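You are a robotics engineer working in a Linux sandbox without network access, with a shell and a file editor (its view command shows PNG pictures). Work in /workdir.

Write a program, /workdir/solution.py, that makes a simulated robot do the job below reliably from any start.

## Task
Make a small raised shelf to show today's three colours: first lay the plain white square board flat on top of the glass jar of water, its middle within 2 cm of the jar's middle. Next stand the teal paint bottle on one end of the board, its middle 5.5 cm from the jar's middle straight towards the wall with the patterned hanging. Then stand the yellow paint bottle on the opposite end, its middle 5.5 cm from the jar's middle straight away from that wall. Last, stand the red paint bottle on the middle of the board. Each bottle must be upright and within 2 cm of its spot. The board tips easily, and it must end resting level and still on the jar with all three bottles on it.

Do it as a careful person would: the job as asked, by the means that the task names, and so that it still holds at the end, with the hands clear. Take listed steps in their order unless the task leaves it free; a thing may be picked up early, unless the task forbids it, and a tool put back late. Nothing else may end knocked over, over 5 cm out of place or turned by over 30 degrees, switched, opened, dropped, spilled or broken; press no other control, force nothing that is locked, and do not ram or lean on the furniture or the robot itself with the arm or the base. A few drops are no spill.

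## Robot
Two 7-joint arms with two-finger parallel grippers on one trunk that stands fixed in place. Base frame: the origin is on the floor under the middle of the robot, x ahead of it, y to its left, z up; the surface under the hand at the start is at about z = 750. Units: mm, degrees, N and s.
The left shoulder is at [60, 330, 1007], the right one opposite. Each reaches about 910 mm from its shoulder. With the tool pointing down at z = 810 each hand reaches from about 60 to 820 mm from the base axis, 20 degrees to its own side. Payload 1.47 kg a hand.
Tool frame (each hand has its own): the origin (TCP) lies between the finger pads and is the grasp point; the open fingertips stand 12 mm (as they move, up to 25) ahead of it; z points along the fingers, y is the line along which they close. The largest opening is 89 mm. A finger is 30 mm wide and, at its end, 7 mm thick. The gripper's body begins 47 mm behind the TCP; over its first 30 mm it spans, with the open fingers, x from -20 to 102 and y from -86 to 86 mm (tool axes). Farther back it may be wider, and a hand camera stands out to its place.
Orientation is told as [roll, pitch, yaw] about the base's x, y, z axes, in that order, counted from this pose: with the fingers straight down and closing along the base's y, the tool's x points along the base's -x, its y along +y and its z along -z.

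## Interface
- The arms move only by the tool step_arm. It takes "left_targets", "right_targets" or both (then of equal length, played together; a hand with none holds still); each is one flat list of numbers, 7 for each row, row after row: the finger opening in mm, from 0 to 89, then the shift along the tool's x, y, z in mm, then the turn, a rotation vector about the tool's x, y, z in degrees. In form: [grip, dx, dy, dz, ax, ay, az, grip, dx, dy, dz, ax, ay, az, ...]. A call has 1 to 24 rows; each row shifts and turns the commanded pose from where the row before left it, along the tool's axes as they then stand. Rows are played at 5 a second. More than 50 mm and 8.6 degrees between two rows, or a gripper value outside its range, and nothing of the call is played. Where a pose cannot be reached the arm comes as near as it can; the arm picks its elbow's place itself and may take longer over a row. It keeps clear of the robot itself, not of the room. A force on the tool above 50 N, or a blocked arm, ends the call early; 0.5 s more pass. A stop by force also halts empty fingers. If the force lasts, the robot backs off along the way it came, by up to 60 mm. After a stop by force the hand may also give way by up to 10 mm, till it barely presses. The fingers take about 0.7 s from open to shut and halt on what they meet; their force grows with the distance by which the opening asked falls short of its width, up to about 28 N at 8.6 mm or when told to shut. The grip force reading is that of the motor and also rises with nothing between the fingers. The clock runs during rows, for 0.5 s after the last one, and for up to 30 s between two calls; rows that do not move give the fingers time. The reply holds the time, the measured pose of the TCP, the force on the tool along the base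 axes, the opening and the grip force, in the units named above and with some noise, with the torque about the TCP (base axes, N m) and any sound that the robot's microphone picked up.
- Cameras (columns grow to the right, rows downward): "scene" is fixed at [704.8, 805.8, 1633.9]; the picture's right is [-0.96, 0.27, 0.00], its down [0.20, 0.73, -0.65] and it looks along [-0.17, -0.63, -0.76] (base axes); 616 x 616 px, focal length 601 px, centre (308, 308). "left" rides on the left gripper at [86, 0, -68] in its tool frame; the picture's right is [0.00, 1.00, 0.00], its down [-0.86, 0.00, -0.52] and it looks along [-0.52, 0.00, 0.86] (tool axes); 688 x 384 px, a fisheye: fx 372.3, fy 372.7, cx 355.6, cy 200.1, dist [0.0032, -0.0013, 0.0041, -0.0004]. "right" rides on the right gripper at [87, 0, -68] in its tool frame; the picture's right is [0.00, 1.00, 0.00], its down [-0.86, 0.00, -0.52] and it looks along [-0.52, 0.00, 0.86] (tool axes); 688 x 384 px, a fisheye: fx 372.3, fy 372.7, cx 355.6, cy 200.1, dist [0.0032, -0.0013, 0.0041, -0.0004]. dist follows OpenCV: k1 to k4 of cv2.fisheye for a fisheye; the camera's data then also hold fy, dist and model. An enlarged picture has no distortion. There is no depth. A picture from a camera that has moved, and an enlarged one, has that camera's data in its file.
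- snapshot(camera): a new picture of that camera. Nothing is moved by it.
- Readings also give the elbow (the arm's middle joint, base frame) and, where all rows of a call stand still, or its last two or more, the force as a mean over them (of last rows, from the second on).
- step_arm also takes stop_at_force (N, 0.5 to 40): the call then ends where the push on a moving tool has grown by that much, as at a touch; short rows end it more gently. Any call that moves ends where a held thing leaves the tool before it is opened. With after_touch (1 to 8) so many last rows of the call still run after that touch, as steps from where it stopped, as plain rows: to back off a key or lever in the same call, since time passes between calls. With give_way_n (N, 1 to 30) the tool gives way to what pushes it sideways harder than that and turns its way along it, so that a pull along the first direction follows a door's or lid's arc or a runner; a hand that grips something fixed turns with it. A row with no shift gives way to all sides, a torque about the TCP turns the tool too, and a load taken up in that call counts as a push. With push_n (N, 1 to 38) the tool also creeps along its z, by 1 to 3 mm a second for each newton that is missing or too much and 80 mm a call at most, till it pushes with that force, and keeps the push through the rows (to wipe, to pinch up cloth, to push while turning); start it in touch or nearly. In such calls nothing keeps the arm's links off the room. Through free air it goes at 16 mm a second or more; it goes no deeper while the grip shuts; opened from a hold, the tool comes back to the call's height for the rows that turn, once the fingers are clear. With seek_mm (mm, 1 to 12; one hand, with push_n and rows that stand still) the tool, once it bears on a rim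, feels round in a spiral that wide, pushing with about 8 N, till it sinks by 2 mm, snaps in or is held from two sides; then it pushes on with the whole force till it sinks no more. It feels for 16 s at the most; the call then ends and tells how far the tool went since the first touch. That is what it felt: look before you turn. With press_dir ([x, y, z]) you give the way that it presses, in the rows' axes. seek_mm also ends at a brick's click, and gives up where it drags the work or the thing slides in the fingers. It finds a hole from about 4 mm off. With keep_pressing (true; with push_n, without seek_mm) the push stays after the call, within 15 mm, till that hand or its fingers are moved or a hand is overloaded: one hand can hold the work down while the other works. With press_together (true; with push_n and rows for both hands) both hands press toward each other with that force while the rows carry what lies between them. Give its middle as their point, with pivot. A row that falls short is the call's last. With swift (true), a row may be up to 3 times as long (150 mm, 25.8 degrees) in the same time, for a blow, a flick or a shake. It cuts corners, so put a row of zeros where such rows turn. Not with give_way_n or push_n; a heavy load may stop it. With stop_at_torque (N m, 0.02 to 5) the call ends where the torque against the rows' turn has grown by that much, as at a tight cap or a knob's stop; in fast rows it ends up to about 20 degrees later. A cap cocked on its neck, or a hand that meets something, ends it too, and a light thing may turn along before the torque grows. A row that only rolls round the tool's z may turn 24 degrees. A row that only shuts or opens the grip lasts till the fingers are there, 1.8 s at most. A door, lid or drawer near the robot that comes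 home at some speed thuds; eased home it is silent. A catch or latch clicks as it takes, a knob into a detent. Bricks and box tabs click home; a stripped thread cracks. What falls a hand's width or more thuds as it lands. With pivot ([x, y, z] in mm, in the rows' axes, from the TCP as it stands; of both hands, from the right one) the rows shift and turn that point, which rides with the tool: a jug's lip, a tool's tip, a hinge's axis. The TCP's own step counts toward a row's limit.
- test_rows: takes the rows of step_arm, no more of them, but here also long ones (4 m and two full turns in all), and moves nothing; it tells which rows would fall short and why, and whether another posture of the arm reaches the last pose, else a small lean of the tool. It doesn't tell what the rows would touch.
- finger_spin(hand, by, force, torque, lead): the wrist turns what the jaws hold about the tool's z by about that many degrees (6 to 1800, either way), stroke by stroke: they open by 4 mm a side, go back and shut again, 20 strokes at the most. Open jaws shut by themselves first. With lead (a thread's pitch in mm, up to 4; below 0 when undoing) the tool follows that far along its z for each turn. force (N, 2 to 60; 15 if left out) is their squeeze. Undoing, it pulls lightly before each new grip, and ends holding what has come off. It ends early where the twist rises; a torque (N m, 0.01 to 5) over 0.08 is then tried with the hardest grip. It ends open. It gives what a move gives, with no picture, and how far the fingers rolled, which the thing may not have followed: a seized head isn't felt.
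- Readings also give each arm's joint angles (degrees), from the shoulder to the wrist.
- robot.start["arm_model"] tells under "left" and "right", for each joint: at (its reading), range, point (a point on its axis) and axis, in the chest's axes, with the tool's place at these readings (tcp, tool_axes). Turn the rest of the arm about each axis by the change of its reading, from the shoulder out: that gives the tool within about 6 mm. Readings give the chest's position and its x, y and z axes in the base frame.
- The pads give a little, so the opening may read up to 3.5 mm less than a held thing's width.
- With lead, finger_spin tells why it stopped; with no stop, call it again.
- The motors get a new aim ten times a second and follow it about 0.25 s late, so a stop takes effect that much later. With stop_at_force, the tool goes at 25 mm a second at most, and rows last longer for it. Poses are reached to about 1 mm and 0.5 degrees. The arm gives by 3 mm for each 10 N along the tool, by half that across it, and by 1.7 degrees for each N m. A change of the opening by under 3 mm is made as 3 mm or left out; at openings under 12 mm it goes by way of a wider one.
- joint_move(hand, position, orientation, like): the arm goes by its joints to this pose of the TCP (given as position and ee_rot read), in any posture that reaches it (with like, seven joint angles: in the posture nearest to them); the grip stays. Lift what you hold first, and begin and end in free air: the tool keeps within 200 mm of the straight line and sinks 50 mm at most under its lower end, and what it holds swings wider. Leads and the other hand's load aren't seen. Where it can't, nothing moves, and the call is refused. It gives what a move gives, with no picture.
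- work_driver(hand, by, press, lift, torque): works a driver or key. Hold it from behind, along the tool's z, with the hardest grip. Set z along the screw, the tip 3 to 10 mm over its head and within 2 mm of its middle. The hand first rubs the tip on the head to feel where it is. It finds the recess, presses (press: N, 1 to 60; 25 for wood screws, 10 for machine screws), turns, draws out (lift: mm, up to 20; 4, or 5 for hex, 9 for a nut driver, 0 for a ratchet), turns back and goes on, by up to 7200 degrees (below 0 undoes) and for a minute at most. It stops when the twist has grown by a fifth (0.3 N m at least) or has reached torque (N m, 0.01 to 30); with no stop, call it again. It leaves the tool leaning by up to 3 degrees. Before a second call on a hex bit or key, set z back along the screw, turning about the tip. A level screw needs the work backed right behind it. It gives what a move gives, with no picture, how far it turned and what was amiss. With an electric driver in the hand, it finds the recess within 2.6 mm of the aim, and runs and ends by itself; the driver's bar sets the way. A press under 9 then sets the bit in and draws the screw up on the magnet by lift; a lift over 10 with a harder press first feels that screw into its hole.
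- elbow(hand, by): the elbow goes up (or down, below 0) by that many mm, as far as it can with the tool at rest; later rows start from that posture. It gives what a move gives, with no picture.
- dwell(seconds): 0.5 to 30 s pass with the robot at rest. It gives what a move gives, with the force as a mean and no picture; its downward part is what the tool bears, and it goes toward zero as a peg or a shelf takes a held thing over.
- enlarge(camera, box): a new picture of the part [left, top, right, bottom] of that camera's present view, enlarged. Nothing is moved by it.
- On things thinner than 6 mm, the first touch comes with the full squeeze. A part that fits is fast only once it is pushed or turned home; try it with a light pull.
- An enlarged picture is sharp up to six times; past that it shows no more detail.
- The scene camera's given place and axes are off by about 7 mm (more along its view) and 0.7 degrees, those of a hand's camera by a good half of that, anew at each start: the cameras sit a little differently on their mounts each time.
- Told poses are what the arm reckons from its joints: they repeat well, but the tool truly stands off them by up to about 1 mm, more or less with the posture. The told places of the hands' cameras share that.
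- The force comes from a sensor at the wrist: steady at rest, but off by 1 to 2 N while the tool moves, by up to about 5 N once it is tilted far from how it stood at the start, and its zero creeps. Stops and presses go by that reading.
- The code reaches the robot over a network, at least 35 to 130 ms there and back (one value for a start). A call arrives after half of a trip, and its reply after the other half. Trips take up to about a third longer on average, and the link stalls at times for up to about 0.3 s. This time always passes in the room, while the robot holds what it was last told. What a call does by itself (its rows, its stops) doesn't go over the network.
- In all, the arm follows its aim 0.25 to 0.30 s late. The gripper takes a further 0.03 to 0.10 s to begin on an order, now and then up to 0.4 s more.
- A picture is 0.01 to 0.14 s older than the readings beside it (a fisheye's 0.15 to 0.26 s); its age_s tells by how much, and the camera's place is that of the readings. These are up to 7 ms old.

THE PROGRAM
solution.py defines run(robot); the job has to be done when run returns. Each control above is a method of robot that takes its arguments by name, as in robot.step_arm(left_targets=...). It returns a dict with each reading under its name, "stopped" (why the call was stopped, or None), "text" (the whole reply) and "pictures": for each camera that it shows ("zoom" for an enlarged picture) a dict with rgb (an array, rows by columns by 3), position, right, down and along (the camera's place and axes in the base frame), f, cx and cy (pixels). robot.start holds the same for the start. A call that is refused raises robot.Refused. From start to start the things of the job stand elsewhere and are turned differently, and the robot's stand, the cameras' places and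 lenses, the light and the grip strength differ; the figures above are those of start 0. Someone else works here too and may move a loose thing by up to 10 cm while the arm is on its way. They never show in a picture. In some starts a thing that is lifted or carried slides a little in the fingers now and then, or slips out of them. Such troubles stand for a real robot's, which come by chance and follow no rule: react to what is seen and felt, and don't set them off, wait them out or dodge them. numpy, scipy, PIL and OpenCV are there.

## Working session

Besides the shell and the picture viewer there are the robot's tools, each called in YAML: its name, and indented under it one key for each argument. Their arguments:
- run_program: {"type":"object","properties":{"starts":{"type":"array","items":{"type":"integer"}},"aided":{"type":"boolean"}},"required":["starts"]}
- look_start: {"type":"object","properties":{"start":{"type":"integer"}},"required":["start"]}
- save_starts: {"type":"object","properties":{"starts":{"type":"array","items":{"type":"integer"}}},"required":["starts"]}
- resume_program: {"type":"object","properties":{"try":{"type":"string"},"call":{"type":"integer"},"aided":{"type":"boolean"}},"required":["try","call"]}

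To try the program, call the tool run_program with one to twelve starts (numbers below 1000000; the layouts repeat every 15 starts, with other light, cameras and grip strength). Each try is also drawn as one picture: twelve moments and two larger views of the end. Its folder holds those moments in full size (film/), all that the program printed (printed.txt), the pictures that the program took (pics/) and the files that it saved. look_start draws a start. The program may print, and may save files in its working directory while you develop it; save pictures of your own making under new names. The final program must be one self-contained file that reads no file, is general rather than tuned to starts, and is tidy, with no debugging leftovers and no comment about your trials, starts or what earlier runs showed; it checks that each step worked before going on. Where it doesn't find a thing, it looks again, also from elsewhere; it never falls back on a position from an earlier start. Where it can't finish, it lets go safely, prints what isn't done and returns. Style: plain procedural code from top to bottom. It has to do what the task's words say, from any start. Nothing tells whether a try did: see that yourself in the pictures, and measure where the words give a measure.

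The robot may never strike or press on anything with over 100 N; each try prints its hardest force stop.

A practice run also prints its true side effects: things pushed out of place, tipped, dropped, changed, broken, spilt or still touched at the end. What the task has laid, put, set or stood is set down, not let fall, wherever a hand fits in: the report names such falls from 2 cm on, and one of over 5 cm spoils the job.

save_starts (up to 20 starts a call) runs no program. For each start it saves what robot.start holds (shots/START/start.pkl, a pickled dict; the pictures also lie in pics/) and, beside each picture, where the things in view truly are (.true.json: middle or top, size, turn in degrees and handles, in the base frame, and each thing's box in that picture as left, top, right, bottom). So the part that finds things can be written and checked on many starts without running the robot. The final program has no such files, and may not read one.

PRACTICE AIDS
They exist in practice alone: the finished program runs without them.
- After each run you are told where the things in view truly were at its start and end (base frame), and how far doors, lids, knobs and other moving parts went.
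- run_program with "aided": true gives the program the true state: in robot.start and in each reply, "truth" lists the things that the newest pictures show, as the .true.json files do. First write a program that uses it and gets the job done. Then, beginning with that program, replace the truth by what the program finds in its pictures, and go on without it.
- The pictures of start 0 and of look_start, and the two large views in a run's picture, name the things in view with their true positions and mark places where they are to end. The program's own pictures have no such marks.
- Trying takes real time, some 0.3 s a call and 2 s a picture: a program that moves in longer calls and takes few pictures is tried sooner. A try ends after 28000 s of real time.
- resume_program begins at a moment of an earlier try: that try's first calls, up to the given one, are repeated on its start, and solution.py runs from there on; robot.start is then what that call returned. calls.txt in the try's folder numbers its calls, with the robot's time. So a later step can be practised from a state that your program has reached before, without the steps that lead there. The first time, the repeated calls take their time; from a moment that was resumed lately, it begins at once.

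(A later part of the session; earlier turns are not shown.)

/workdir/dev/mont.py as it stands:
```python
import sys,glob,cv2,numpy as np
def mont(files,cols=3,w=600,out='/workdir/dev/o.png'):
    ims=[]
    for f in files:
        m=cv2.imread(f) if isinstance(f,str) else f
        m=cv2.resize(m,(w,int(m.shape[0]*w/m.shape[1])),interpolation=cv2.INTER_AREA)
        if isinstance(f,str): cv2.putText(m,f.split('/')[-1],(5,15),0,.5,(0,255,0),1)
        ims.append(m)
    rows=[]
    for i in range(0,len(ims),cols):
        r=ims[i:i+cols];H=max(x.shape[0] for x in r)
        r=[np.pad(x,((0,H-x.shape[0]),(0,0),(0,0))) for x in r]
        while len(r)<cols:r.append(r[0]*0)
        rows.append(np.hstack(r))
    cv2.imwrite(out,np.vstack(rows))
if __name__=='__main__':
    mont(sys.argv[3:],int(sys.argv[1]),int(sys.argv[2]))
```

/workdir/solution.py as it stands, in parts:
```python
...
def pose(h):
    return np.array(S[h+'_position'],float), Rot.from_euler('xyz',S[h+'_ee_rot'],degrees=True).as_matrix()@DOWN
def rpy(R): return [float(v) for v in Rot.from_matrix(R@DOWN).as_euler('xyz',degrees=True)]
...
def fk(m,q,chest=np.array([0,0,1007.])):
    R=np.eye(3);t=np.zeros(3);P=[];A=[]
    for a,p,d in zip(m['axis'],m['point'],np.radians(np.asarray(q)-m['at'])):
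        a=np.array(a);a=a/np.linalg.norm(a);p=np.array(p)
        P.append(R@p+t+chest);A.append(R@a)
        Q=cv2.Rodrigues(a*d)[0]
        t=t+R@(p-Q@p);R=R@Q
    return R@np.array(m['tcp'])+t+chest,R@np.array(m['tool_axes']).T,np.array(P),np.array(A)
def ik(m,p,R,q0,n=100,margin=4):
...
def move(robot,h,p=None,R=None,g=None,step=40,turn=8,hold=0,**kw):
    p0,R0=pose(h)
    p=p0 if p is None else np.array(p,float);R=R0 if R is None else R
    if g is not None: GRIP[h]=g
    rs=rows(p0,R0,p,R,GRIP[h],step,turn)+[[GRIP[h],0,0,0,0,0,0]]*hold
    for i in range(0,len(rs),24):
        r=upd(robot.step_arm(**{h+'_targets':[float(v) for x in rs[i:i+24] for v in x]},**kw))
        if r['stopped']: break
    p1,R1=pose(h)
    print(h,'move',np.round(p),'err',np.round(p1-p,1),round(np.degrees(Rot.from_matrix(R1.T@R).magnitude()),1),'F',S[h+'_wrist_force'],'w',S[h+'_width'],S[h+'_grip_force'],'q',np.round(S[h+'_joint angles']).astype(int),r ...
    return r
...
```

View /workdir/dev/o.png

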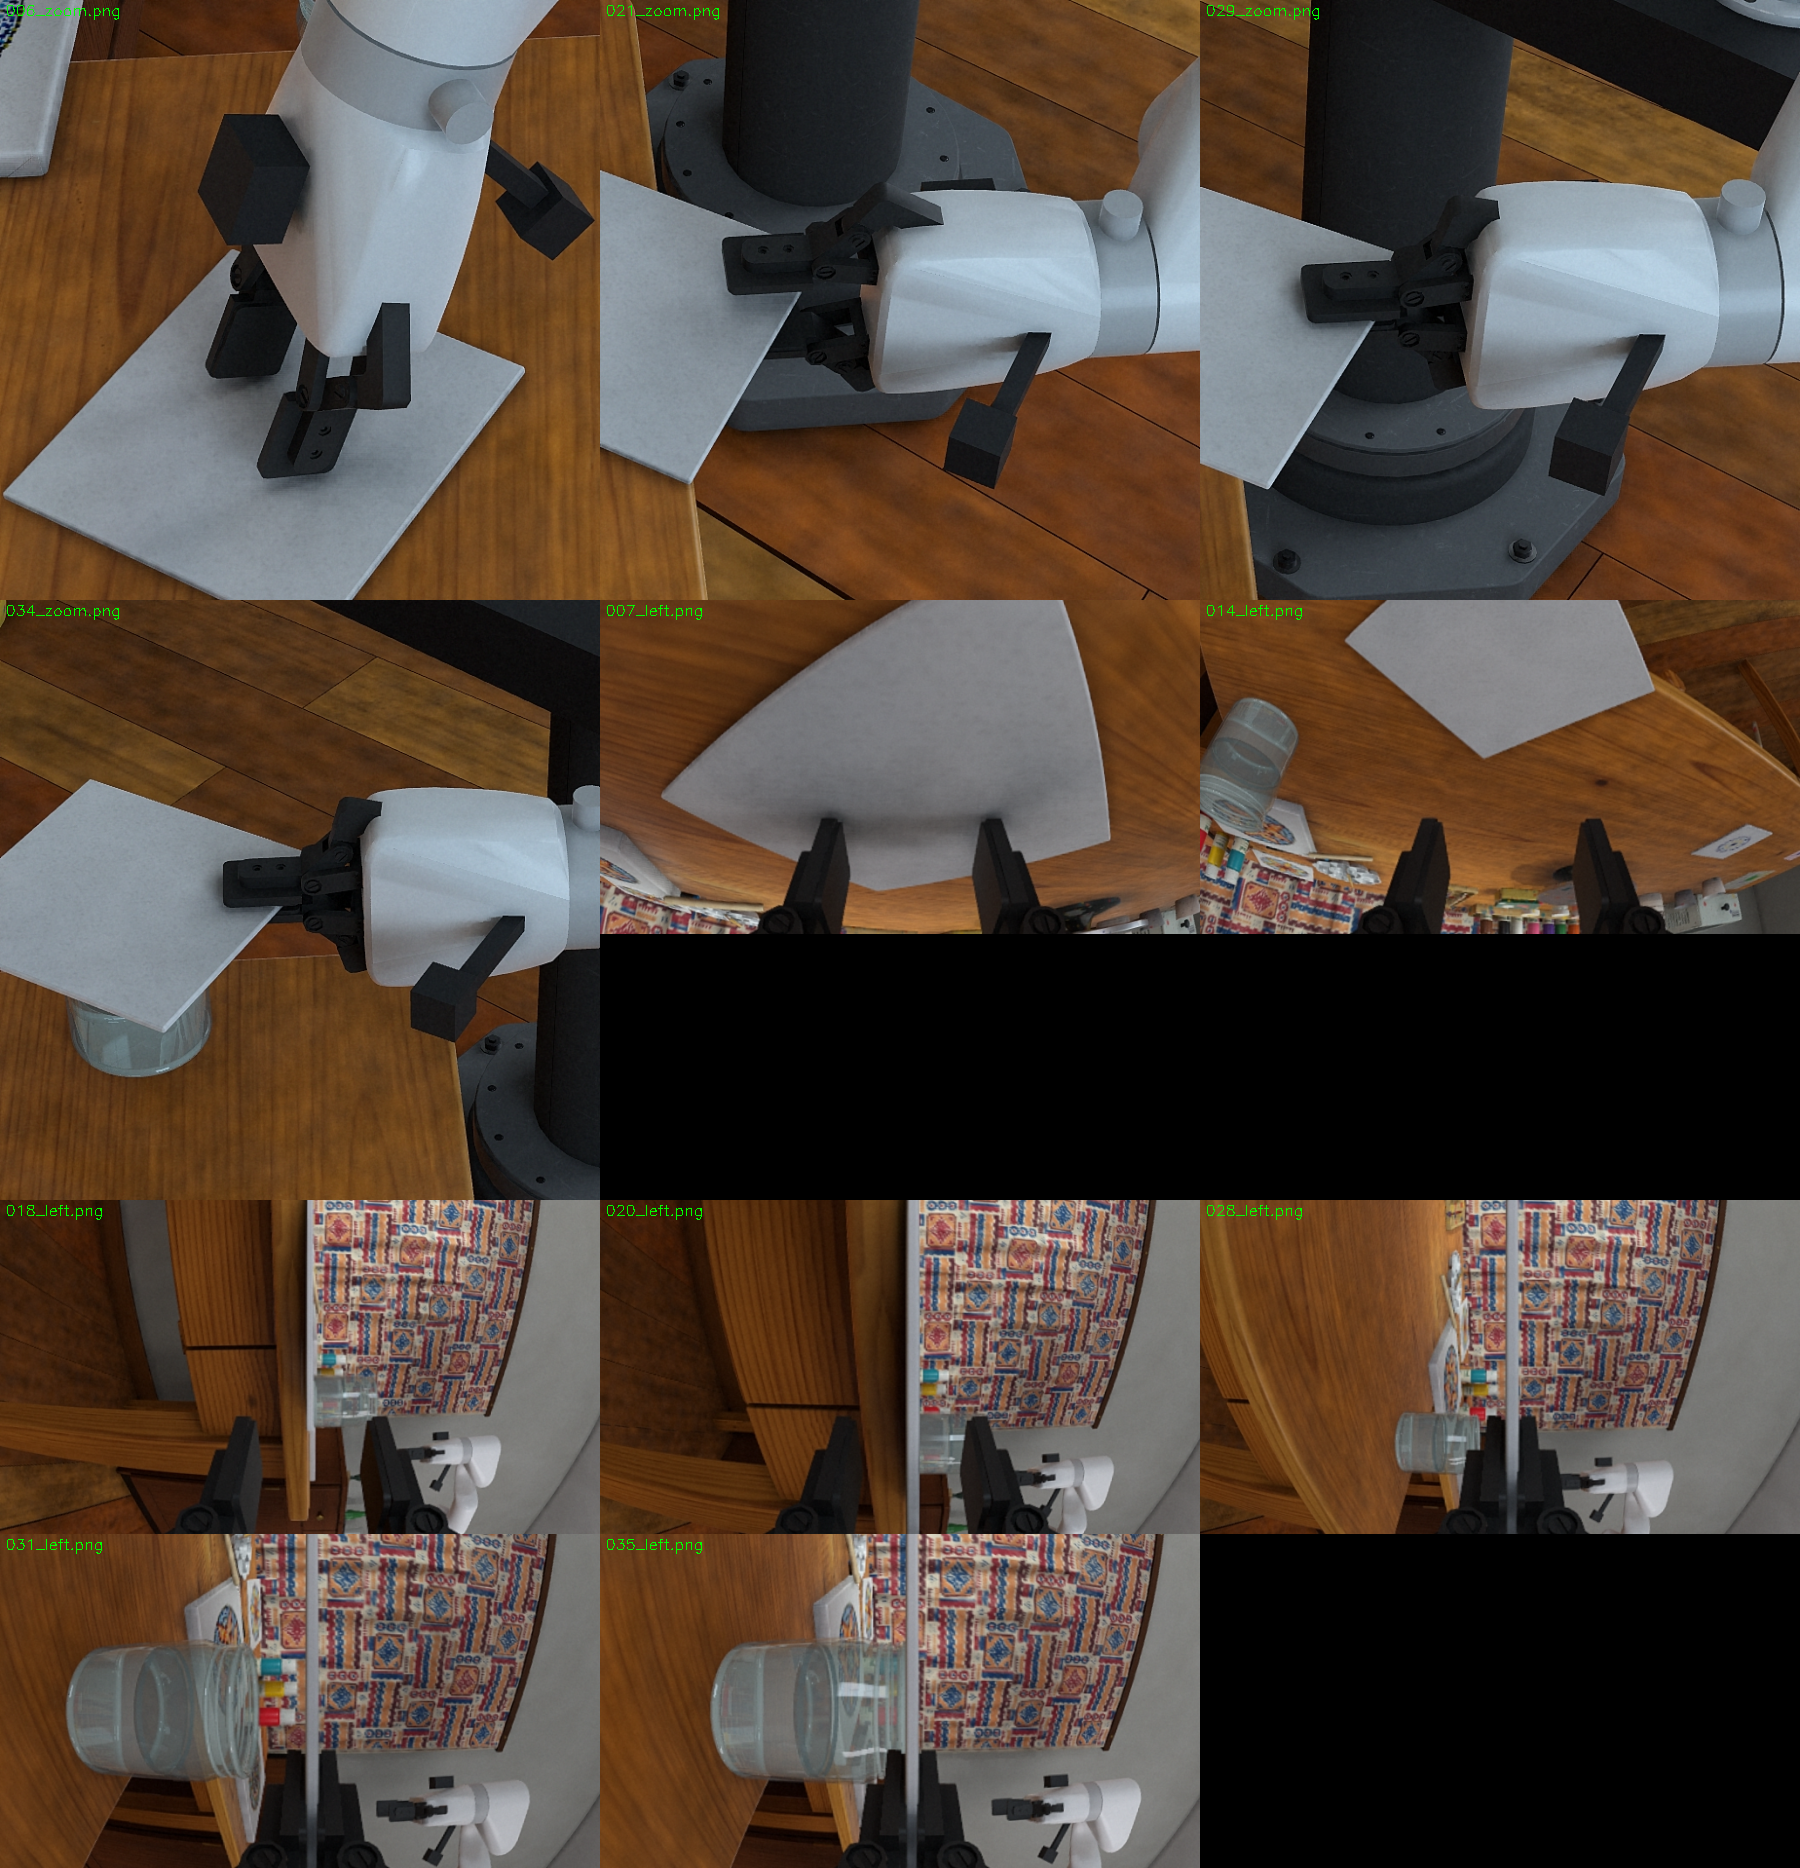

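```bash
cd /workdir; mkdir -p src; cat > src/a_head.py <<'E'
"""Lay the white board on the water jar and stand three paint bottles on it.

The board is wider than the jaws, so it is slid part way over a free edge of
the table and pinched by its faces.  Units: mm, degrees, N; base frame.
"""
from itertools import combinations, product
from types import SimpleNamespace

import cv2
import numpy as np
from scipy import ndimage
from scipy.optimize import least_squares
from scipy.spatial.transform import Rotation

HANDS = ("left", "right")
SIDE = {"left": 1, "right": -1}
UP = np.array([0.0, 0.0, 1.0])
FINGERS_DOWN = np.diag([-1.0, 1.0, -1.0])

TABLE_Z = 750.0
BOARD_HALF, BOARD_THICK = 75.0, 4.0
JAR_RADIUS, JAR_HEIGHT = 38.0, 92.0
BOTTLE_RADIUS, BOTTLE_HEIGHT = 16.5, 98.0
SHELF_Z = TABLE_Z + JAR_HEIGHT + BOARD_THICK
CLUTTER_Z = TABLE_Z + 45.0

world = SimpleNamespace()


class Trouble(Exception):
    """A step did not work; the text says which."""


# ---------------------------------------------------------------- geometry

def unit(v):
    return v / (np.linalg.norm(v, axis=-1, keepdims=True) + 1e-12)


def heading(angle):
    return np.array([np.cos(np.radians(angle)), np.sin(np.radians(angle)), 0.0])


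def bearing(v):
    return np.degrees(np.arctan2(v[1], v[0]))


def at_height(p, z):
    return np.array([p[0], p[1], z], float)


def apart(a, b):
    return float(np.hypot(a[0] - b[0], a[1] - b[1]))


def turn(axis, angle):
    return Rotation.from_euler(axis, angle, degrees=True).as_matrix()


def aim(yaw, tilt, roll):
    """Tool axes with the fingers leaning by tilt towards yaw; roll 180 puts the camera on top."""
    return turn("z", yaw) @ turn("y", -tilt) @ FINGERS_DOWN @ turn("z", roll)


def between(a, b, share):
    """The pose that lies this share of the way from pose a to pose b."""
    swing = Rotation.from_matrix(a[1].T @ b[1]).as_rotvec()
    return a[0] + (b[0] - a[0]) * share, a[1] @ Rotation.from_rotvec(swing * share).as_matrix()


E
cat > src/b_arm.py <<'E'
# ---------------------------------------------------------------- model of the arms

def forward(hand, joints):
    """Tool places, tool axes, joint points and joint axes for rows of joint angles."""
    model = world.arm_model[hand]
    rot = np.tile(np.array(world.reading["chest axes"], float).T, (len(joints), 1, 1))
    shift = np.tile(np.array(world.reading["chest position"], float), (len(joints), 1))
    points, axes = [], []
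    for axis, point, angle in zip(unit(np.array(model["axis"])), np.array(model["point"]),
                                  np.radians(joints - model["at"]).T):
        points.append(rot @ point + shift)
        axes.append(rot @ axis)
        step = Rotation.from_rotvec(np.outer(angle, axis)).as_matrix()
        shift = points[-1] - rot @ step @ point
        rot = rot @ step
    return (rot @ np.array(model["tcp"]) + shift, rot @ np.array(model["tool_axes"]).T,
            np.stack(points, 1), np.stack(axes, 1))


def inverse(hand, places, rots, joints, rounds):
    """Joint angles near the given ones that reach the poses, and which of them do."""
    low, high = np.array(world.arm_model[hand]["range"]).T + [[3], [-3]]
    for left in range(rounds, -1, -1):
        place, rot, points, axes = forward(hand, joints)
        miss = np.hstack([(places - place) / 300, Rotation.from_matrix(rots @ rot.transpose(0, 2, 1)).as_rotvec()])
        if left == 0:
            return joints, np.linalg.norm(miss, axis=1) < 0.01
        jacobian = np.concatenate([np.cross(axes, place[:, None] - points) / 300, axes], 2).transpose(0, 2, 1)
        ease = 0.08 * (left > 2) * ((low + high - 2 * joints) / (high - low)) ** 5
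        miss -= (jacobian @ ease[..., None])[..., 0]
        pull = np.linalg.solve(jacobian @ jacobian.transpose(0, 2, 1) + 1e-3 * np.eye(6), miss[..., None])
        step = np.degrees((jacobian.transpose(0, 2, 1) @ pull)[..., 0] + ease)
        step *= np.minimum(1, 25 / (np.abs(step).max(1, keepdims=True) + 1e-9))
        joints = np.clip(joints + step, low, high)


def tip_length(opening):
    """How far the fingertips stand ahead of the TCP."""
    return np.interp(opening, [0, 25, 50, 70, 89], [25, 25, 23, 19, 12])


def hand_spheres(opening):
    """Spheres (x, y, z, radius) in the tool frame that cover the gripper; the first 16 are the finger ends."""
    tip, pad = tip_length(opening), opening / 2
    spheres = [(x, s * (pad + r), tip - back, r) for s in (-1, 1) for x in (-10, 10)
               for back, r in ((5, 4.5), (15, 6), (27, 7), (39, 7))]
    for s in (-1, 1):
        spheres += [(0, s * (pad + 13), tip - 52, 14), (0, s * (pad + 28), tip - 68, 14),
                    (0, s * 34, -66, 21), (0, s * 24, -92, 30)]
    spheres += [(0, 0, -66, 21), (0, 0, -122, 45), (0, 0, -165, 48), (-45, 0, -112, 32),
                (87, 0, -78, 24), (60, 0, -108, 14)]
    return np.array(spheres, float)


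def arm_spheres(hand, joints, opening):
    """Centres and radii of spheres over the gripper, the wrist, the forearm and the elbow, in this order."""
    place, rot, points, axes = forward(hand, joints)
    gripper = hand_spheres(opening)
    elbow, wrist = points[:, 3], points[:, 4]
    forearm = axes[:, 4] * ((elbow - wrist) * axes[:, 4]).sum(1, keepdims=True)
    links = [place - 205 * rot[..., 2], place - 245 * rot[..., 2]]
    links += [wrist + share * forearm for share in (0, 0.2, 0.4, 0.6, 0.8, 1)] + [elbow, points[:, 2]]
    centres = np.concatenate([place[:, None] + gripper[:, :3] @ rot.transpose(0, 2, 1), np.stack(links, 1)], 1)
    return centres, np.r_[gripper[:, 3], 50, 50, np.full(8, 62.0)]


def post_gap(points, place, radius, top):
    """Distance from points to an upright cylinder."""
    out = np.hypot(points[..., 0] - place[0], points[..., 1] - place[1]) - radius
    over = points[..., 2] - top
    return np.where(out > 0, np.hypot(out, np.maximum(over, 0)), np.maximum(out, over))


def clearance(hand, joints, opening, posts, touching=False):
    """Least gap between the arm and the room, the robot and the posts; the links count 20 mm stouter."""
    centres, radii = arm_spheres(hand, joints, opening)
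    x, y, z = np.moveaxis(centres, -1, 0)
    gap = surface_gap(centres)
    if touching:
        gap[:, :16] = 1e3
    for post in posts:
        gap = np.minimum(gap, post_gap(centres, *post))
    plate = np.linalg.norm(np.maximum([np.abs(x - 20) - 150, np.abs(y) - 465, z - 742], 0), axis=0)
    gap = np.minimum(gap, np.minimum(plate, post_gap(centres, (-70, 0), 25, 2000)))
    for name in HANDS:
        part = slice(0, -4 if name == hand else None)
        gap[:, part] = np.minimum(gap[:, part], post_gap(centres[:, part], shoulder(name), 70, 1075))
    other = other_hand(hand)
    for centre, radius in zip(*spheres_now(other, 16)):
        gap = np.minimum(gap, np.linalg.norm(centres - centre, axis=-1) - radius - 15)
    return (gap - radii - 20 * (radii > 49)).min(1)


def spheres_now(hand, first=0):
    centres, radii = arm_spheres(hand, joints_of(hand)[None], world.reading[hand + "_width"])
    return centres[0, first:], radii[first:]


def shoulder(hand):
    return np.array(world.arm_model[hand]["point"][0]) + world.reading["chest position"]


def other_hand(hand):
    return HANDS[1 - HANDS.index(hand)]


def standing_posts(but=None):
    """The jar, the shelf and the bottles, as upright cylinders (place, radius, top)."""
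    posts = [(foot, BOTTLE_RADIUS, foot[2] + BOTTLE_HEIGHT) for name, foot in world.bottles.items() if name != but]
    if world.jar is not None:
        posts.append((world.jar, JAR_RADIUS, TABLE_Z + JAR_HEIGHT))
    if world.shelf is not None:
        posts.append((world.shelf, BOARD_HALF * 2 ** 0.5, SHELF_Z))
    return posts


def rank_routes(hand, routes, opening, posts, touching=False, joints=None):
    """Try each route (a list of tool poses) from several postures.

    Returns (cost, route number, first joints, last joints) for those that are clear, the best first.
    """
    if joints is None:
        seeds = [joints_of(hand)] + [
            np.array([SIDE[hand] * swing, lean, -SIDE[hand] * swing, 100, twist, bend, spin])
            for (swing, lean), (twist, bend), spin
            in product([(0, 10), (70, -30), (-70, 50)], [(0, 60), (90, 40), (-90, 40)], [-100, 100])]
    else:
        seeds = [joints]
    number = np.repeat(np.arange(len(routes)), len(seeds))
    first = now = np.tile(seeds, (len(routes), 1))
    low, high = np.array(world.arm_model[hand]["range"]).T
    gap, slack, strain = (np.full(len(now), value) for value in (1e3, 1e3, 0.0))
    stages = [(0, 1.0)] + [(k, share) for k in range(1, len(routes[0])) for share in (0.25, 0.5, 0.75, 1.0)]
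    for k, share in stages:
        poses = {n: between(routes[n][max(k - 1, 0)], routes[n][k], share) for n in set(number)}
        new, good = inverse(hand, np.array([poses[n][0] for n in number]), np.array([poses[n][1] for n in number]),
                            now, 8 if k else 40)
        if k:
            good &= np.abs(new - now).max(1) < 70
        else:
            first = new
        gap = np.minimum(gap, clearance(hand, new, opening, posts, touching))
        slack = np.minimum(slack, np.minimum(np.minimum(new - low, high - new).min(1), new[:, 3] - 38))
        points = forward(hand, new)[2]
        strain = np.maximum(strain, np.maximum(1150 - points[:, 3, 2], 0) / 150
                            + np.maximum(12 - np.abs(new[:, 5]), 0) / 15)
        good &= (gap > 2) & (slack > -8)
        number, first, now, gap, slack, strain = (v[good] for v in (number, first, new, gap, slack, strain))
        if not len(number):
            return []
    cost = (40 / (np.minimum(gap, 50) + 3) + np.maximum(25 - slack, 0) / 10 + strain
            + np.abs(first - joints_of(hand)).sum(1) / 400)
    return [(cost[i], number[i], first[i], now[i]) for i in np.argsort(cost)]


# ---------------------------------------------------------------- moving

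def note(reply):
    world.reading.update(reply)
    return reply


def joints_of(hand):
    return np.array(world.reading[hand + "_joint angles"], float)


def pose_of(hand):
    rot = Rotation.from_euler("xyz", world.reading[hand + "_ee_rot"], degrees=True).as_matrix()
    return np.array(world.reading[hand + "_position"], float), rot @ FINGERS_DOWN


def rows_through(hand, poses, step, swing=7.0):
    """Rows that lead straight from pose to pose, beginning where the hand stands."""
    rows, last = [], pose_of(hand)
    for pose in poses:
        way = pose[0] - last[0]
        twist = Rotation.from_matrix(last[1].T @ pose[1]).as_rotvec(degrees=True)
        count = int(max(np.linalg.norm(way) / step, np.linalg.norm(twist) / swing)) + 1
        for k in range(count):
            rows.append([world.opening[hand], *between(last, pose, k / count)[1].T @ way / count, *twist / count])
        last = pose
    return rows


def targets(hand, rows):
    return {hand + "_targets": [float(value) for row in rows for value in row]}


def glide(hand, poses, step=35.0, **options):
    """Move straight through the poses; returns why the move stopped early, or None."""
    rows = rows_through(hand, poses, step) + [[world.opening[hand]] + [0] * 6]
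    for start in range(0, len(rows), 24):
        reply = note(world.robot.step_arm(**targets(hand, rows[start:start + 24]), **options))
        if reply["stopped"]:
            return reply["stopped"]
    return None


def shift(hand, way, step=25.0, **options):
    place, rot = pose_of(hand)
    return glide(hand, [(place + way, rot)], step, **options)


def set_fingers(hand, *openings):
    """Go through these openings, one row each, and return the width that is reached."""
    world.opening[hand] = openings[-1]
    rows = [[opening] + [0] * 6 for opening in openings + openings[-1:]]
    note(world.robot.step_arm(**targets(hand, rows)))
    return world.reading[hand + "_width"]


def can_glide(hand, poses):
    rows = rows_through(hand, poses, 400.0, 60.0)
    return "fall short" not in world.robot.test_rows(**targets(hand, rows))["text"]


def swing_to(hand, pose, joints):
    """Go by the joints to a pose in free air, if the way there is clear."""
    way = np.linspace(joints_of(hand), joints, 24)
    gaps = clearance(hand, way, world.opening[hand], standing_posts())
    if gaps.min() < min(25, gaps[0] - 2, gaps[-1] - 2):
        return False
    orientation = Rotation.from_matrix(pose[1] @ FINGERS_DOWN).as_euler("xyz", degrees=True)
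    try:
        note(world.robot.joint_move(hand=hand, position=pose[0].tolist(), orientation=orientation.tolist(),
                                    like=joints.tolist()))
    except world.robot.Refused as e:
        print('refused', e)  # DBG
        return False
    return np.linalg.norm(pose_of(hand)[0] - pose[0]) < 10


def enter_route(hand, routes, ranking):
    """Bring the hand to the head of the best route that the robot can follow; returns its number."""
    for attempt in range(2):
        tried = []
        for cost, number, joints, _ in ranking:
            if len(tried) == 8:
                break
            if any(number == n and np.abs(joints - q).max() < 30 for n, q in tried):
                continue
            tried.append((number, joints))
            route = routes[number]
            if swing_to(hand, route[0], joints) and (len(route) == 1 or can_glide(hand, route[1:])):
                print('enter', hand, number, round(cost, 2), np.round(joints), 'tries', attempt, len(tried))  # DBG
                return number
        if attempt == 0 and ranking:
            park(hand, by_detour=False)
    return None


def park(hand, by_detour=True):
    """Fold the hand away, high up before its own shoulder."""
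    place = at_height(shoulder(hand), 1090) + [290, 90 * SIDE[hand], 0]
    if np.linalg.norm(pose_of(hand)[0] - place) < 20:
        return
    routes = [[(place, aim(15 * SIDE[hand], 10, roll))] for roll in (90, 135, 180, 225, 270)]
    for _ in range(3 if by_detour else 1):
        for _, number, joints, _ in rank_routes(hand, routes, world.opening[hand], standing_posts())[:20]:
            if swing_to(hand, routes[number][0], joints):
                return
        here = pose_of(hand)[0]
        shift(hand, 70 * UP + 0.2 * (place - here), stop_at_force=15)


E
cat > dev/e3.py <<'E'
import pickle,time
def surface_gap(c): return c[...,2]-900
def view_pose(hand, eye, target, spin):
    along = unit(target - eye)
    right = unit(np.cross(heading(spin), along))
    offset, axes = world.mount[hand]
    rot = np.column_stack([right, np.cross(along, right), along]) @ axes.T
    return eye - rot @ offset, rot
def run(robot):
    world.robot=robot;world.reading=dict(robot.start);world.arm_model=robot.start['arm_model']
    world.opening={h:89 for h in HANDS};world.bottles={};world.jar=world.shelf=None
    world.mount={}
    for h in HANDS:
        p,R=pose_of(h);c=robot.start['pictures'][h]
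        world.mount[h]=R.T@(c['position']-p),R.T@np.column_stack([c['right'],c['down'],c['along']])
    out=[]
    def snap(h):
        r=robot.snapshot(camera=h);out.append((h,r['pictures'][h],{k:v for k,v in world.reading.items() if k not in('pictures','text')},r.get('truth')))
    for h in HANDS: park(h)
    snap('scene')
    for h in HANDS:
        s=SIDE[h]
        for eye,tg,spin in [((370,300,1230),(400,250,750),180),((640,260,1230),(720,230,750),180),((480,30,1230),(560,100,750),100),
                            ((300,330,1200),(650,200,750),-20),((380,120,1180),(1000,120,880),0),((400,320,1130),(1000,200,880),-10)]:
            t=time.time()
            m=np.array([1,s,1.])
            routes=[[view_pose(h,eye*m,tg*m,spin*s+d)] for d in (0,-15,15)]
            n=enter_route(h,routes,rank_routes(h,routes,89,[]))
            print(h,eye,n,world.reading['clock'],round(time.time()-t,1),world.reading[h+'_elbow'])
            if n is not None: snap(h)
        park(h)
    pickle.dump((robot.start,out),open('survey.pkl','wb'))
E
cat src/a_head.py src/b_arm.py dev/e3.py > solution.py
```

```text
(no output)
```

run_program:
  starts: [0,14]
  aided: true

```text
start 0: the program ran to its end; ended at 42 s after 29 calls; force stops 0; side effects: none; picture: runs/004_start0/film.png
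truly, at the start (base frame, mm): practice canvas board middle [873.0, 203.0, 752.0], turned -141.0 degrees; rinse jar middle [802.0, 31.0, 796.0], turned -135.0 degrees; teal paint bottle middle [784.0, -330.0, 793.0], turned 143.0 degrees; yellow paint bottle middle [762.0, -397.0, 793.0], turned -178.0 degrees; red paint bottle middle [688.0, -324.0, 793.0], turned 111.0 degrees; red paint flip lid middle [688.0, -323.0, 845.0], turned to -0.0 degrees (shut 0.0, open 150.0); red paint bottle cap middle [688.0, -324.0, 832.0], turned 111.0 degrees; rose window painting middle [591.0, -424.0, 758.0], turned -138.0 degrees; orange-tipped pen middle [655.0, -314.0, 755.0], turned 119.0 degrees; yellow paint flip lid middle [762.0, -396.0, 845.0], turned to -0.0 degrees (shut 0.0, open 150.0); orange-tipped pen cap middle [683.0, -361.0, 755.0], turned 119.0 degrees; teal paint flip lid middle [784.0, -329.0, 845.0], turned to -0.0 degrees (shut 0.0, open 150.0); yellow paint bottle cap middle [762.0, -397.0, 832.0], turned -178.0 degrees; teal paint bottle cap middle [784.0, -330.0, 832.0], turned 143.0 degrees; butterfly painting middle [732.0, -170.0, 758.0], turned -135.0 degrees; short dotting tool middle [709.0, -526.0, 754.0], turned -17.0 degrees
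truly, at the end (base frame, mm): practice canvas board middle [873.0, 203.0, 752.0], turned -141.0 degrees; rinse jar middle [802.0, 31.0, 796.0], turned -135.0 degrees; teal paint bottle middle [784.0, -330.0, 793.0], turned 143.0 degrees; yellow paint bottle middle [762.0, -397.0, 793.0], turned -178.0 degrees; red paint bottle middle [688.0, -324.0, 793.0], turned 111.0 degrees; rubber stamp middle [439.0, -693.0, 913.0], turned -125.0 degrees; mount-board title card middle [336.0, -760.0, 881.0], turned -139.0 degrees; rose window painting middle [591.0, -424.0, 758.0], turned -138.0 degrees; red paint flip lid middle [688.0, -323.0, 845.0], turned to -0.0 degrees (shut 0.0, open 150.0); red paint bottle cap middle [688.0, -324.0, 832.0], turned 111.0 degrees
truly, parts that move: red paint flip lid turns from 0 (shut) to 150 (open) degrees: -0 at the start, -0 to -0 on the way, -0 at the end; yellow paint flip lid turns from 0 (shut) to 150 (open) degrees: -0 at the start, -0 to -0 on the way, -0 at the end; teal paint flip lid turns from 0 (shut) to 150 (open) degrees: -0 at the start, -0 to -0 on the way, -0 at the end
enter left 2 1.11 [ -2. -67.  11. 148.   5.  65.  22.] tries 0 1
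left (370, 300, 1230) 2 6.7 1.0 [-188.0, 314.0, 1171.1]
enter left 0 1.1 [ -3. -11.  11. 121.  -1.  30.  11.] tries 0 1
left (640, 260, 1230) 0 8.7 0.9 [55.9, 317.9, 1304.1]
enter left 2 1.07 [ 12. -20.  14. 121.  17.  52. -50.] tries 0 1
left (480, 30, 1230) 2 10.8 1.0 [5.9, 331.0, 1300.2]
enter left 1 1.47 [-13. -39.  17. 123.   5.  82. 145.] tries 0 1
left (300, 330, 1200) 1 15.5 1.9 [-78.0, 277.0, 1265.0]
enter left 2 1.72 [  18.  -30.    4.  130.    6.   41. -138.] tries 0 1
left (380, 120, 1180) 2 21.9 3.2 [-35.2, 364.9, 1286.8]
enter left 2 1.15 [  57.  -53.  -51.  135.  -23.   42. -149.] tries 0 1
left (400, 320, 1130) 2 23.9 0.9 [-23.0, 531.9, 1208.8]
enter right 2 1.19 [ 21. -70. -13. 151.  -7.  63.   0.] tries 0 1
right (370, 300, 1230) 2 28.6 0.9 [-180.8, -424.0, 1153.9]
enter right 0 1.12 [ 18. -11.  -9. 121.  -9.  30.  16.] tries 0 1
right (640, 260, 1230) 0 30.6 1.1 [59.0, -336.9, 1305.0]
enter right 1 1.06 [ 33. -20.  -5. 121.   7.  50. -43.] tries 0 1
right (480, 30, 1230) 1 32.7 1.1 [22.1, -359.2, 1300.9]
enter right 1 1.51 [  74.  -56.  -41.  117.  -28.   95. -147.] tries 0 1
right (300, 330, 1200) 1 35.7 1.4 [28.1, -549.1, 1206.1]
enter right 2 1.03 [  87.  -16.  -35.  108.  -49.   79. -144.] tries 0 1
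right (380, 120, 1180) 2 37.4 0.9 [83.0, -365.1, 1301.9]
enter right 0 1.04 [  78.  -62.  -48.  130.  -60.   67. -143.] tries 0 1
right (400, 320, 1130) 0 39.2 0.9 [41.1, -570.9, 1181.0]

start 14: the program ran to its end; ended at 44 s after 29 calls; force stops 0; side effects: none; picture: runs/004_start14/film.png
truly, at the start (base frame, mm): practice canvas board middle [367.0, 276.0, 752.0], turned -14.0 degrees; rinse jar middle [414.0, 110.0, 796.0], turned -90.0 degrees; teal paint bottle middle [787.0, -379.0, 793.0], turned -172.0 degrees; yellow paint bottle middle [819.0, -442.0, 793.0], turned -133.0 degrees; red paint bottle middle [715.0, -443.0, 793.0], turned 156.0 degrees; wheel head middle [585.0, 270.0, 789.0], turned to -0.0 degrees (shut 0.0, open 360.0); banding wheel middle [585.0, 270.0, 765.0], turned -90.0 degrees; butterfly painting middle [637.0, -303.0, 758.0], turned -90.0 degrees; red paint flip lid middle [715.0, -442.0, 845.0], turned to -0.0 degrees (shut 0.0, open 150.0); red paint bottle cap middle [715.0, -443.0, 832.0], turned 156.0 degrees; long dotting tool middle [689.0, -161.0, 764.0], turned -83.0 degrees; black-tipped pen cap middle [706.0, 298.0, 755.0], turned 84.0 degrees; sponge middle [760.0, 220.0, 766.0]; teal paint flip lid middle [787.0, -379.0, 845.0], turned to -0.0 degrees (shut 0.0, open 150.0); teal paint bottle cap middle [787.0, -379.0, 832.0], turned -172.0 degrees; orange-tipped pen middle [685.0, -459.0, 755.0], turned 164.0 degrees
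truly, at the end (base frame, mm): practice canvas board middle [367.0, 276.0, 752.0], turned -14.0 degrees; rinse jar middle [414.0, 110.0, 796.0], turned -90.0 degrees; teal paint bottle middle [787.0, -379.0, 793.0], turned -172.0 degrees; yellow paint bottle middle [819.0, -442.0, 793.0], turned -133.0 degrees; red paint bottle middle [715.0, -443.0, 793.0], turned 156.0 degrees; half-done ring painting middle [380.0, 460.0, 752.0], turned -90.0 degrees; wheel head middle [585.0, 270.0, 789.0], turned to -0.0 degrees (shut 0.0, open 360.0); gesso pump middle [709.0, 585.0, 923.0], slid to -0.0 (shut 0.0, open 13.0); red paint flip lid middle [715.0, -442.0, 845.0], turned to -0.0 degrees (shut 0.0, open 150.0); red paint bottle cap middle [715.0, -443.0, 832.0], turned 156.0 degrees
truly, parts that move: wheel head turns from 0 (shut) to 360 (open) degrees: -0 at the start, -0 to -0 on the way, -0 at the end; red paint flip lid turns from 0 (shut) to 150 (open) degrees: -0 at the start, -0 to -0 on the way, -0 at the end; teal paint flip lid turns from 0 (shut) to 150 (open) degrees: -0 at the start, -0 to -0 on the way, -0 at the end; gesso pump slides from 0 (shut) to 13 (open) mm: -0 at the start, -0 to -0 on the way, -0 at the end; yellow paint flip lid turns from 0 (shut) to 150 (open) degrees: -0 at the start, -0 to -0 on the way, -0 at the end
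enter left 1 1.13 [-13. -68.   4. 151.  24.  67. -28.] tries 0 1
left (370, 300, 1230) 1 6.9 1.2 [-184.0, 265.0, 1164.2]
enter left 1 1.13 [-19. -12.  22. 120.  23.  31. -25.] tries 0 1
left (640, 260, 1230) 1 9.0 1.1 [56.0, 310.1, 1304.0]
enter left 2 0.96 [ -1. -22.  24. 120.  24.  53. -54.] tries 0 1
left (480, 30, 1230) 2 10.6 0.8 [-6.1, 306.9, 1296.1]
enter left 1 1.46 [-24. -41.  23. 123.  10.  83. 140.] tries 0 1
left (300, 330, 1200) 1 15.4 2.3 [-75.9, 245.9, 1257.9]
enter left 2 1.76 [  18.  -30.    4.  129.    6.   41. -138.] tries 0 1
left (380, 120, 1180) 2 21.8 3.3 [-33.1, 363.0, 1288.1]
enter left 2 1.15 [  57.  -53.  -51.  135.  -23.   42. -149.] tries 0 1
left (400, 320, 1130) 2 23.8 1.0 [-22.0, 532.1, 1210.1]
enter right 2 1.21 [ 22. -71. -13. 151.  -8.  63.   1.] tries 0 1
right (370, 300, 1230) 2 28.6 1.2 [-177.0, -438.0, 1150.8]
enter right 0 1.11 [ 22. -11. -13. 121. -11.  30.  17.] tries 0 1
right (640, 260, 1230) 0 31.0 1.4 [59.0, -341.1, 1304.0]
enter right 1 1.06 [ 43. -20. -13. 121.   3.  49. -39.] tries 0 1
right (480, 30, 1230) 1 33.1 1.0 [29.9, -376.0, 1300.1]
enter right 1 1.49 [  80.  -60.  -42.  116.  -32.   98. -143.] tries 0 1
right (300, 330, 1200) 1 36.1 1.3 [46.0, -563.9, 1191.1]
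enter right 2 1.02 [  94.  -17.  -41.  107.  -51.   81. -142.] tries 0 1
right (380, 120, 1180) 2 38.7 1.2 [89.9, -373.0, 1299.7]
enter right 0 1.03 [  79.  -62.  -48.  130.  -60.   67. -143.] tries 0 1
right (400, 320, 1130) 0 41.4 1.1 [43.1, -570.0, 1182.0]
```

```bash
cd /workdir; python3 dev/mont.py 3 560 $(ls runs/004_start0/pics/*.png | tail -n 12) $(ls runs/004_start14/pics/*.png | tail -n 12 | sed -n '1,4p;7,8p')
```

```text
(no output)
```

View /workdir/dev/o.png

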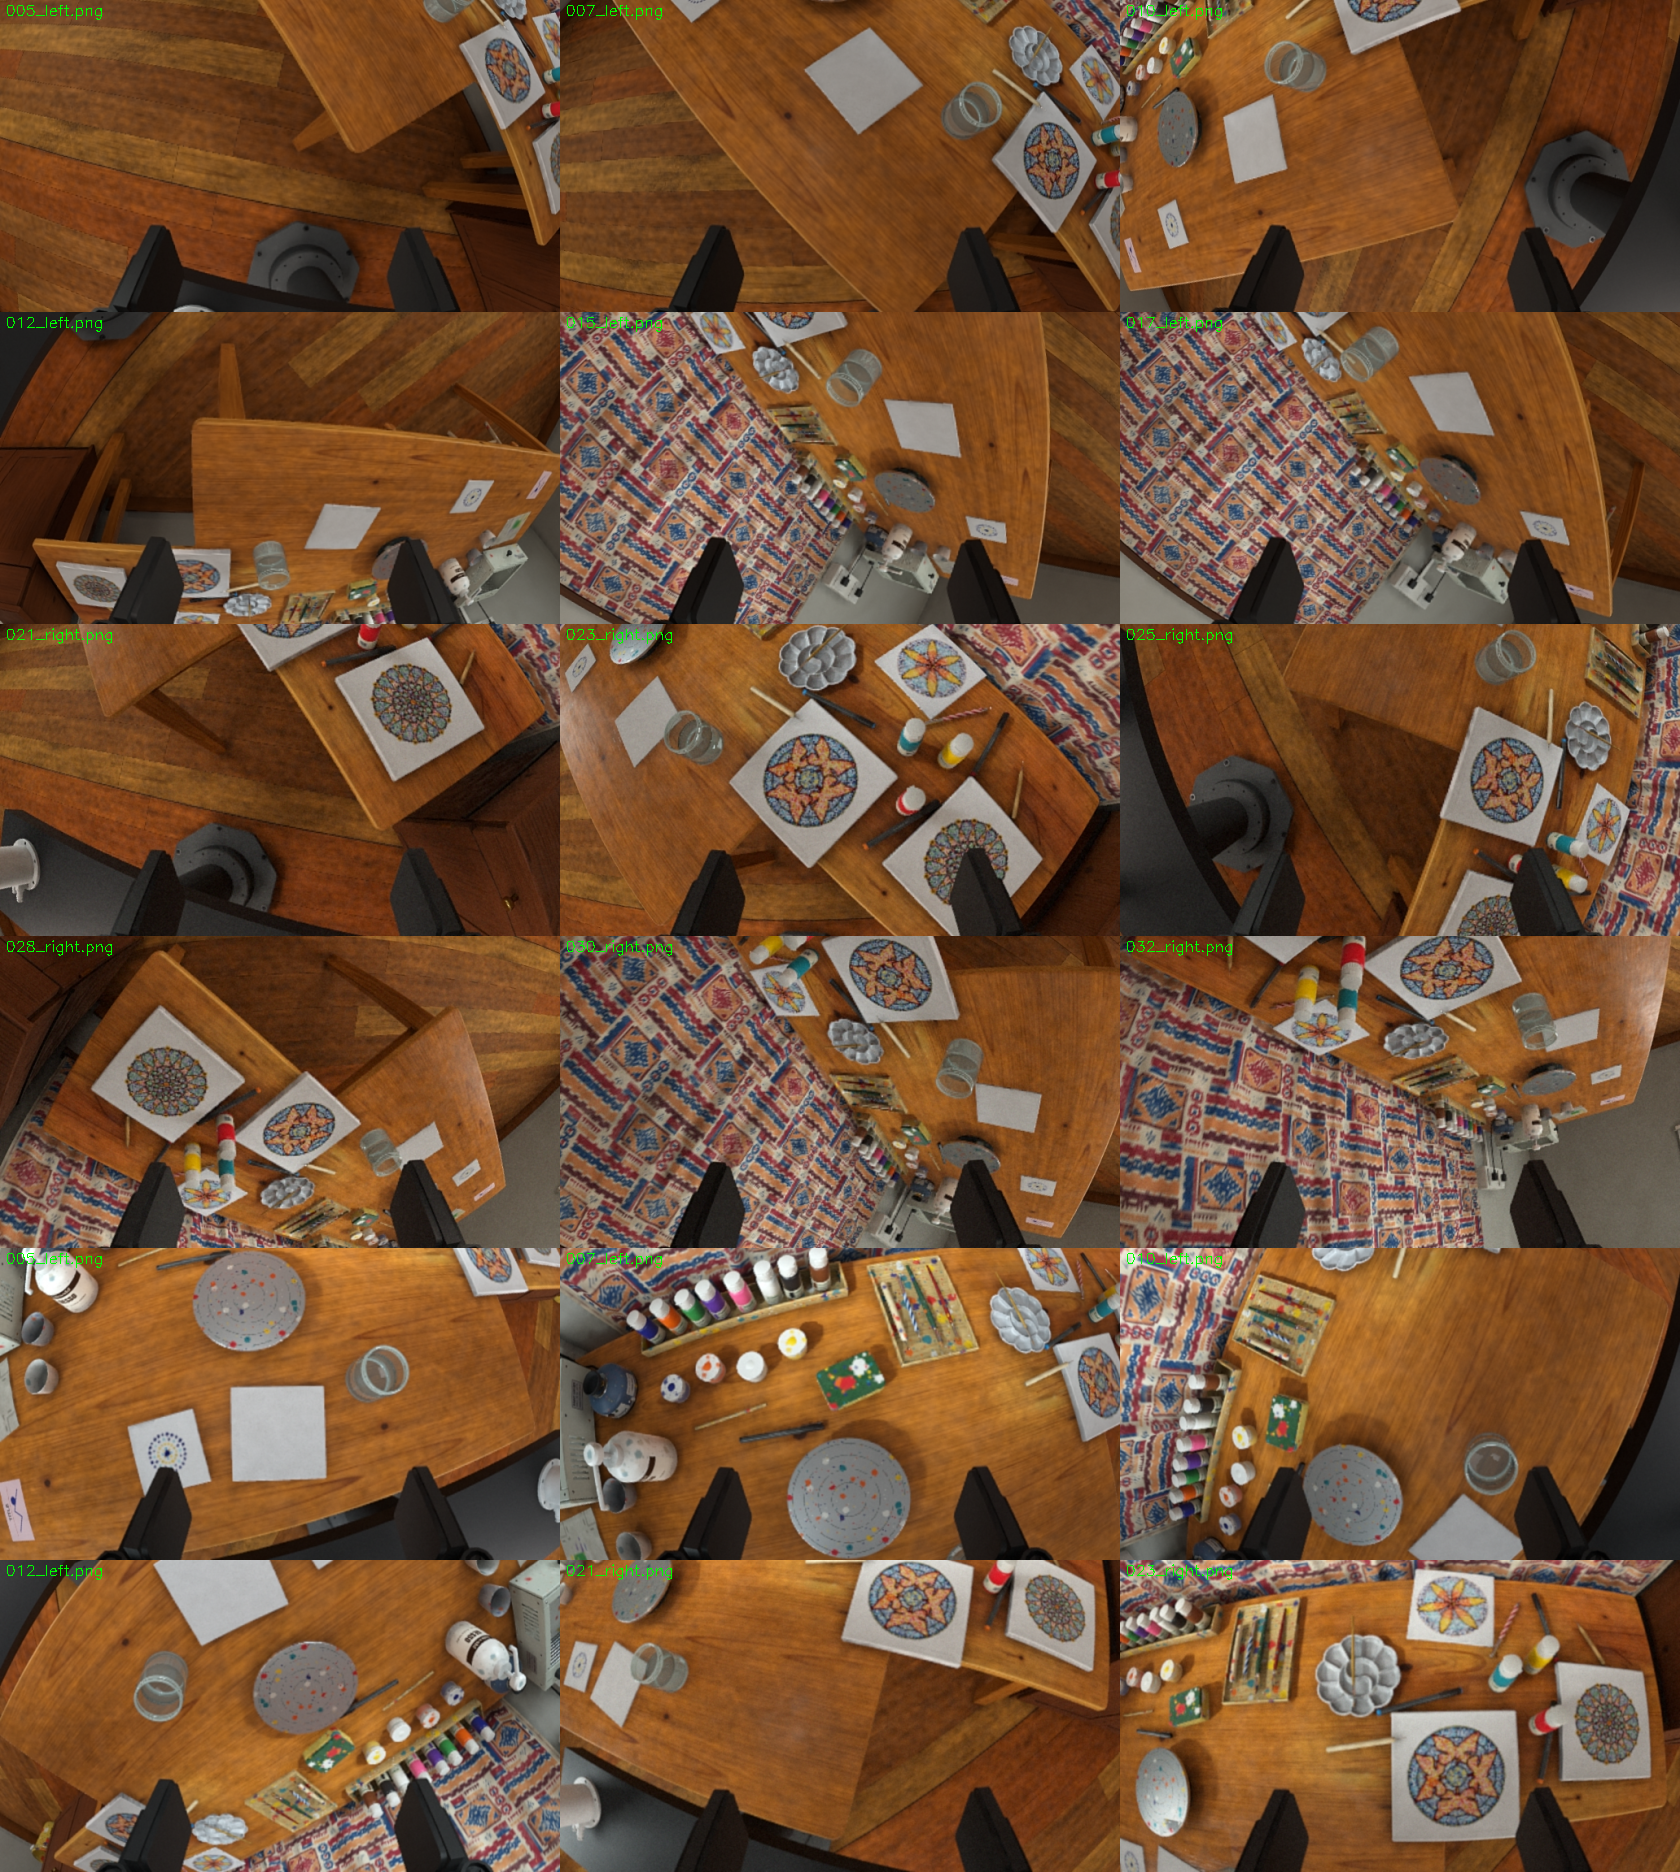

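```bash
cd /workdir; sed -i 's/(650,200,750),-20)/(650,200,750),25)/; s/(1000,200,880),-10)/(1000,200,880),5)/; s/^def surface_gap/LOG=open("log.txt","w")\ndef print(*a): LOG.write(" ".join(map(str,a))+"\\n");LOG.flush()\ndef surface_gap/' dev/e3.py; cat src/a_head.py src/b_arm.py dev/e3.py > solution.py
```

```text
(no output)
```

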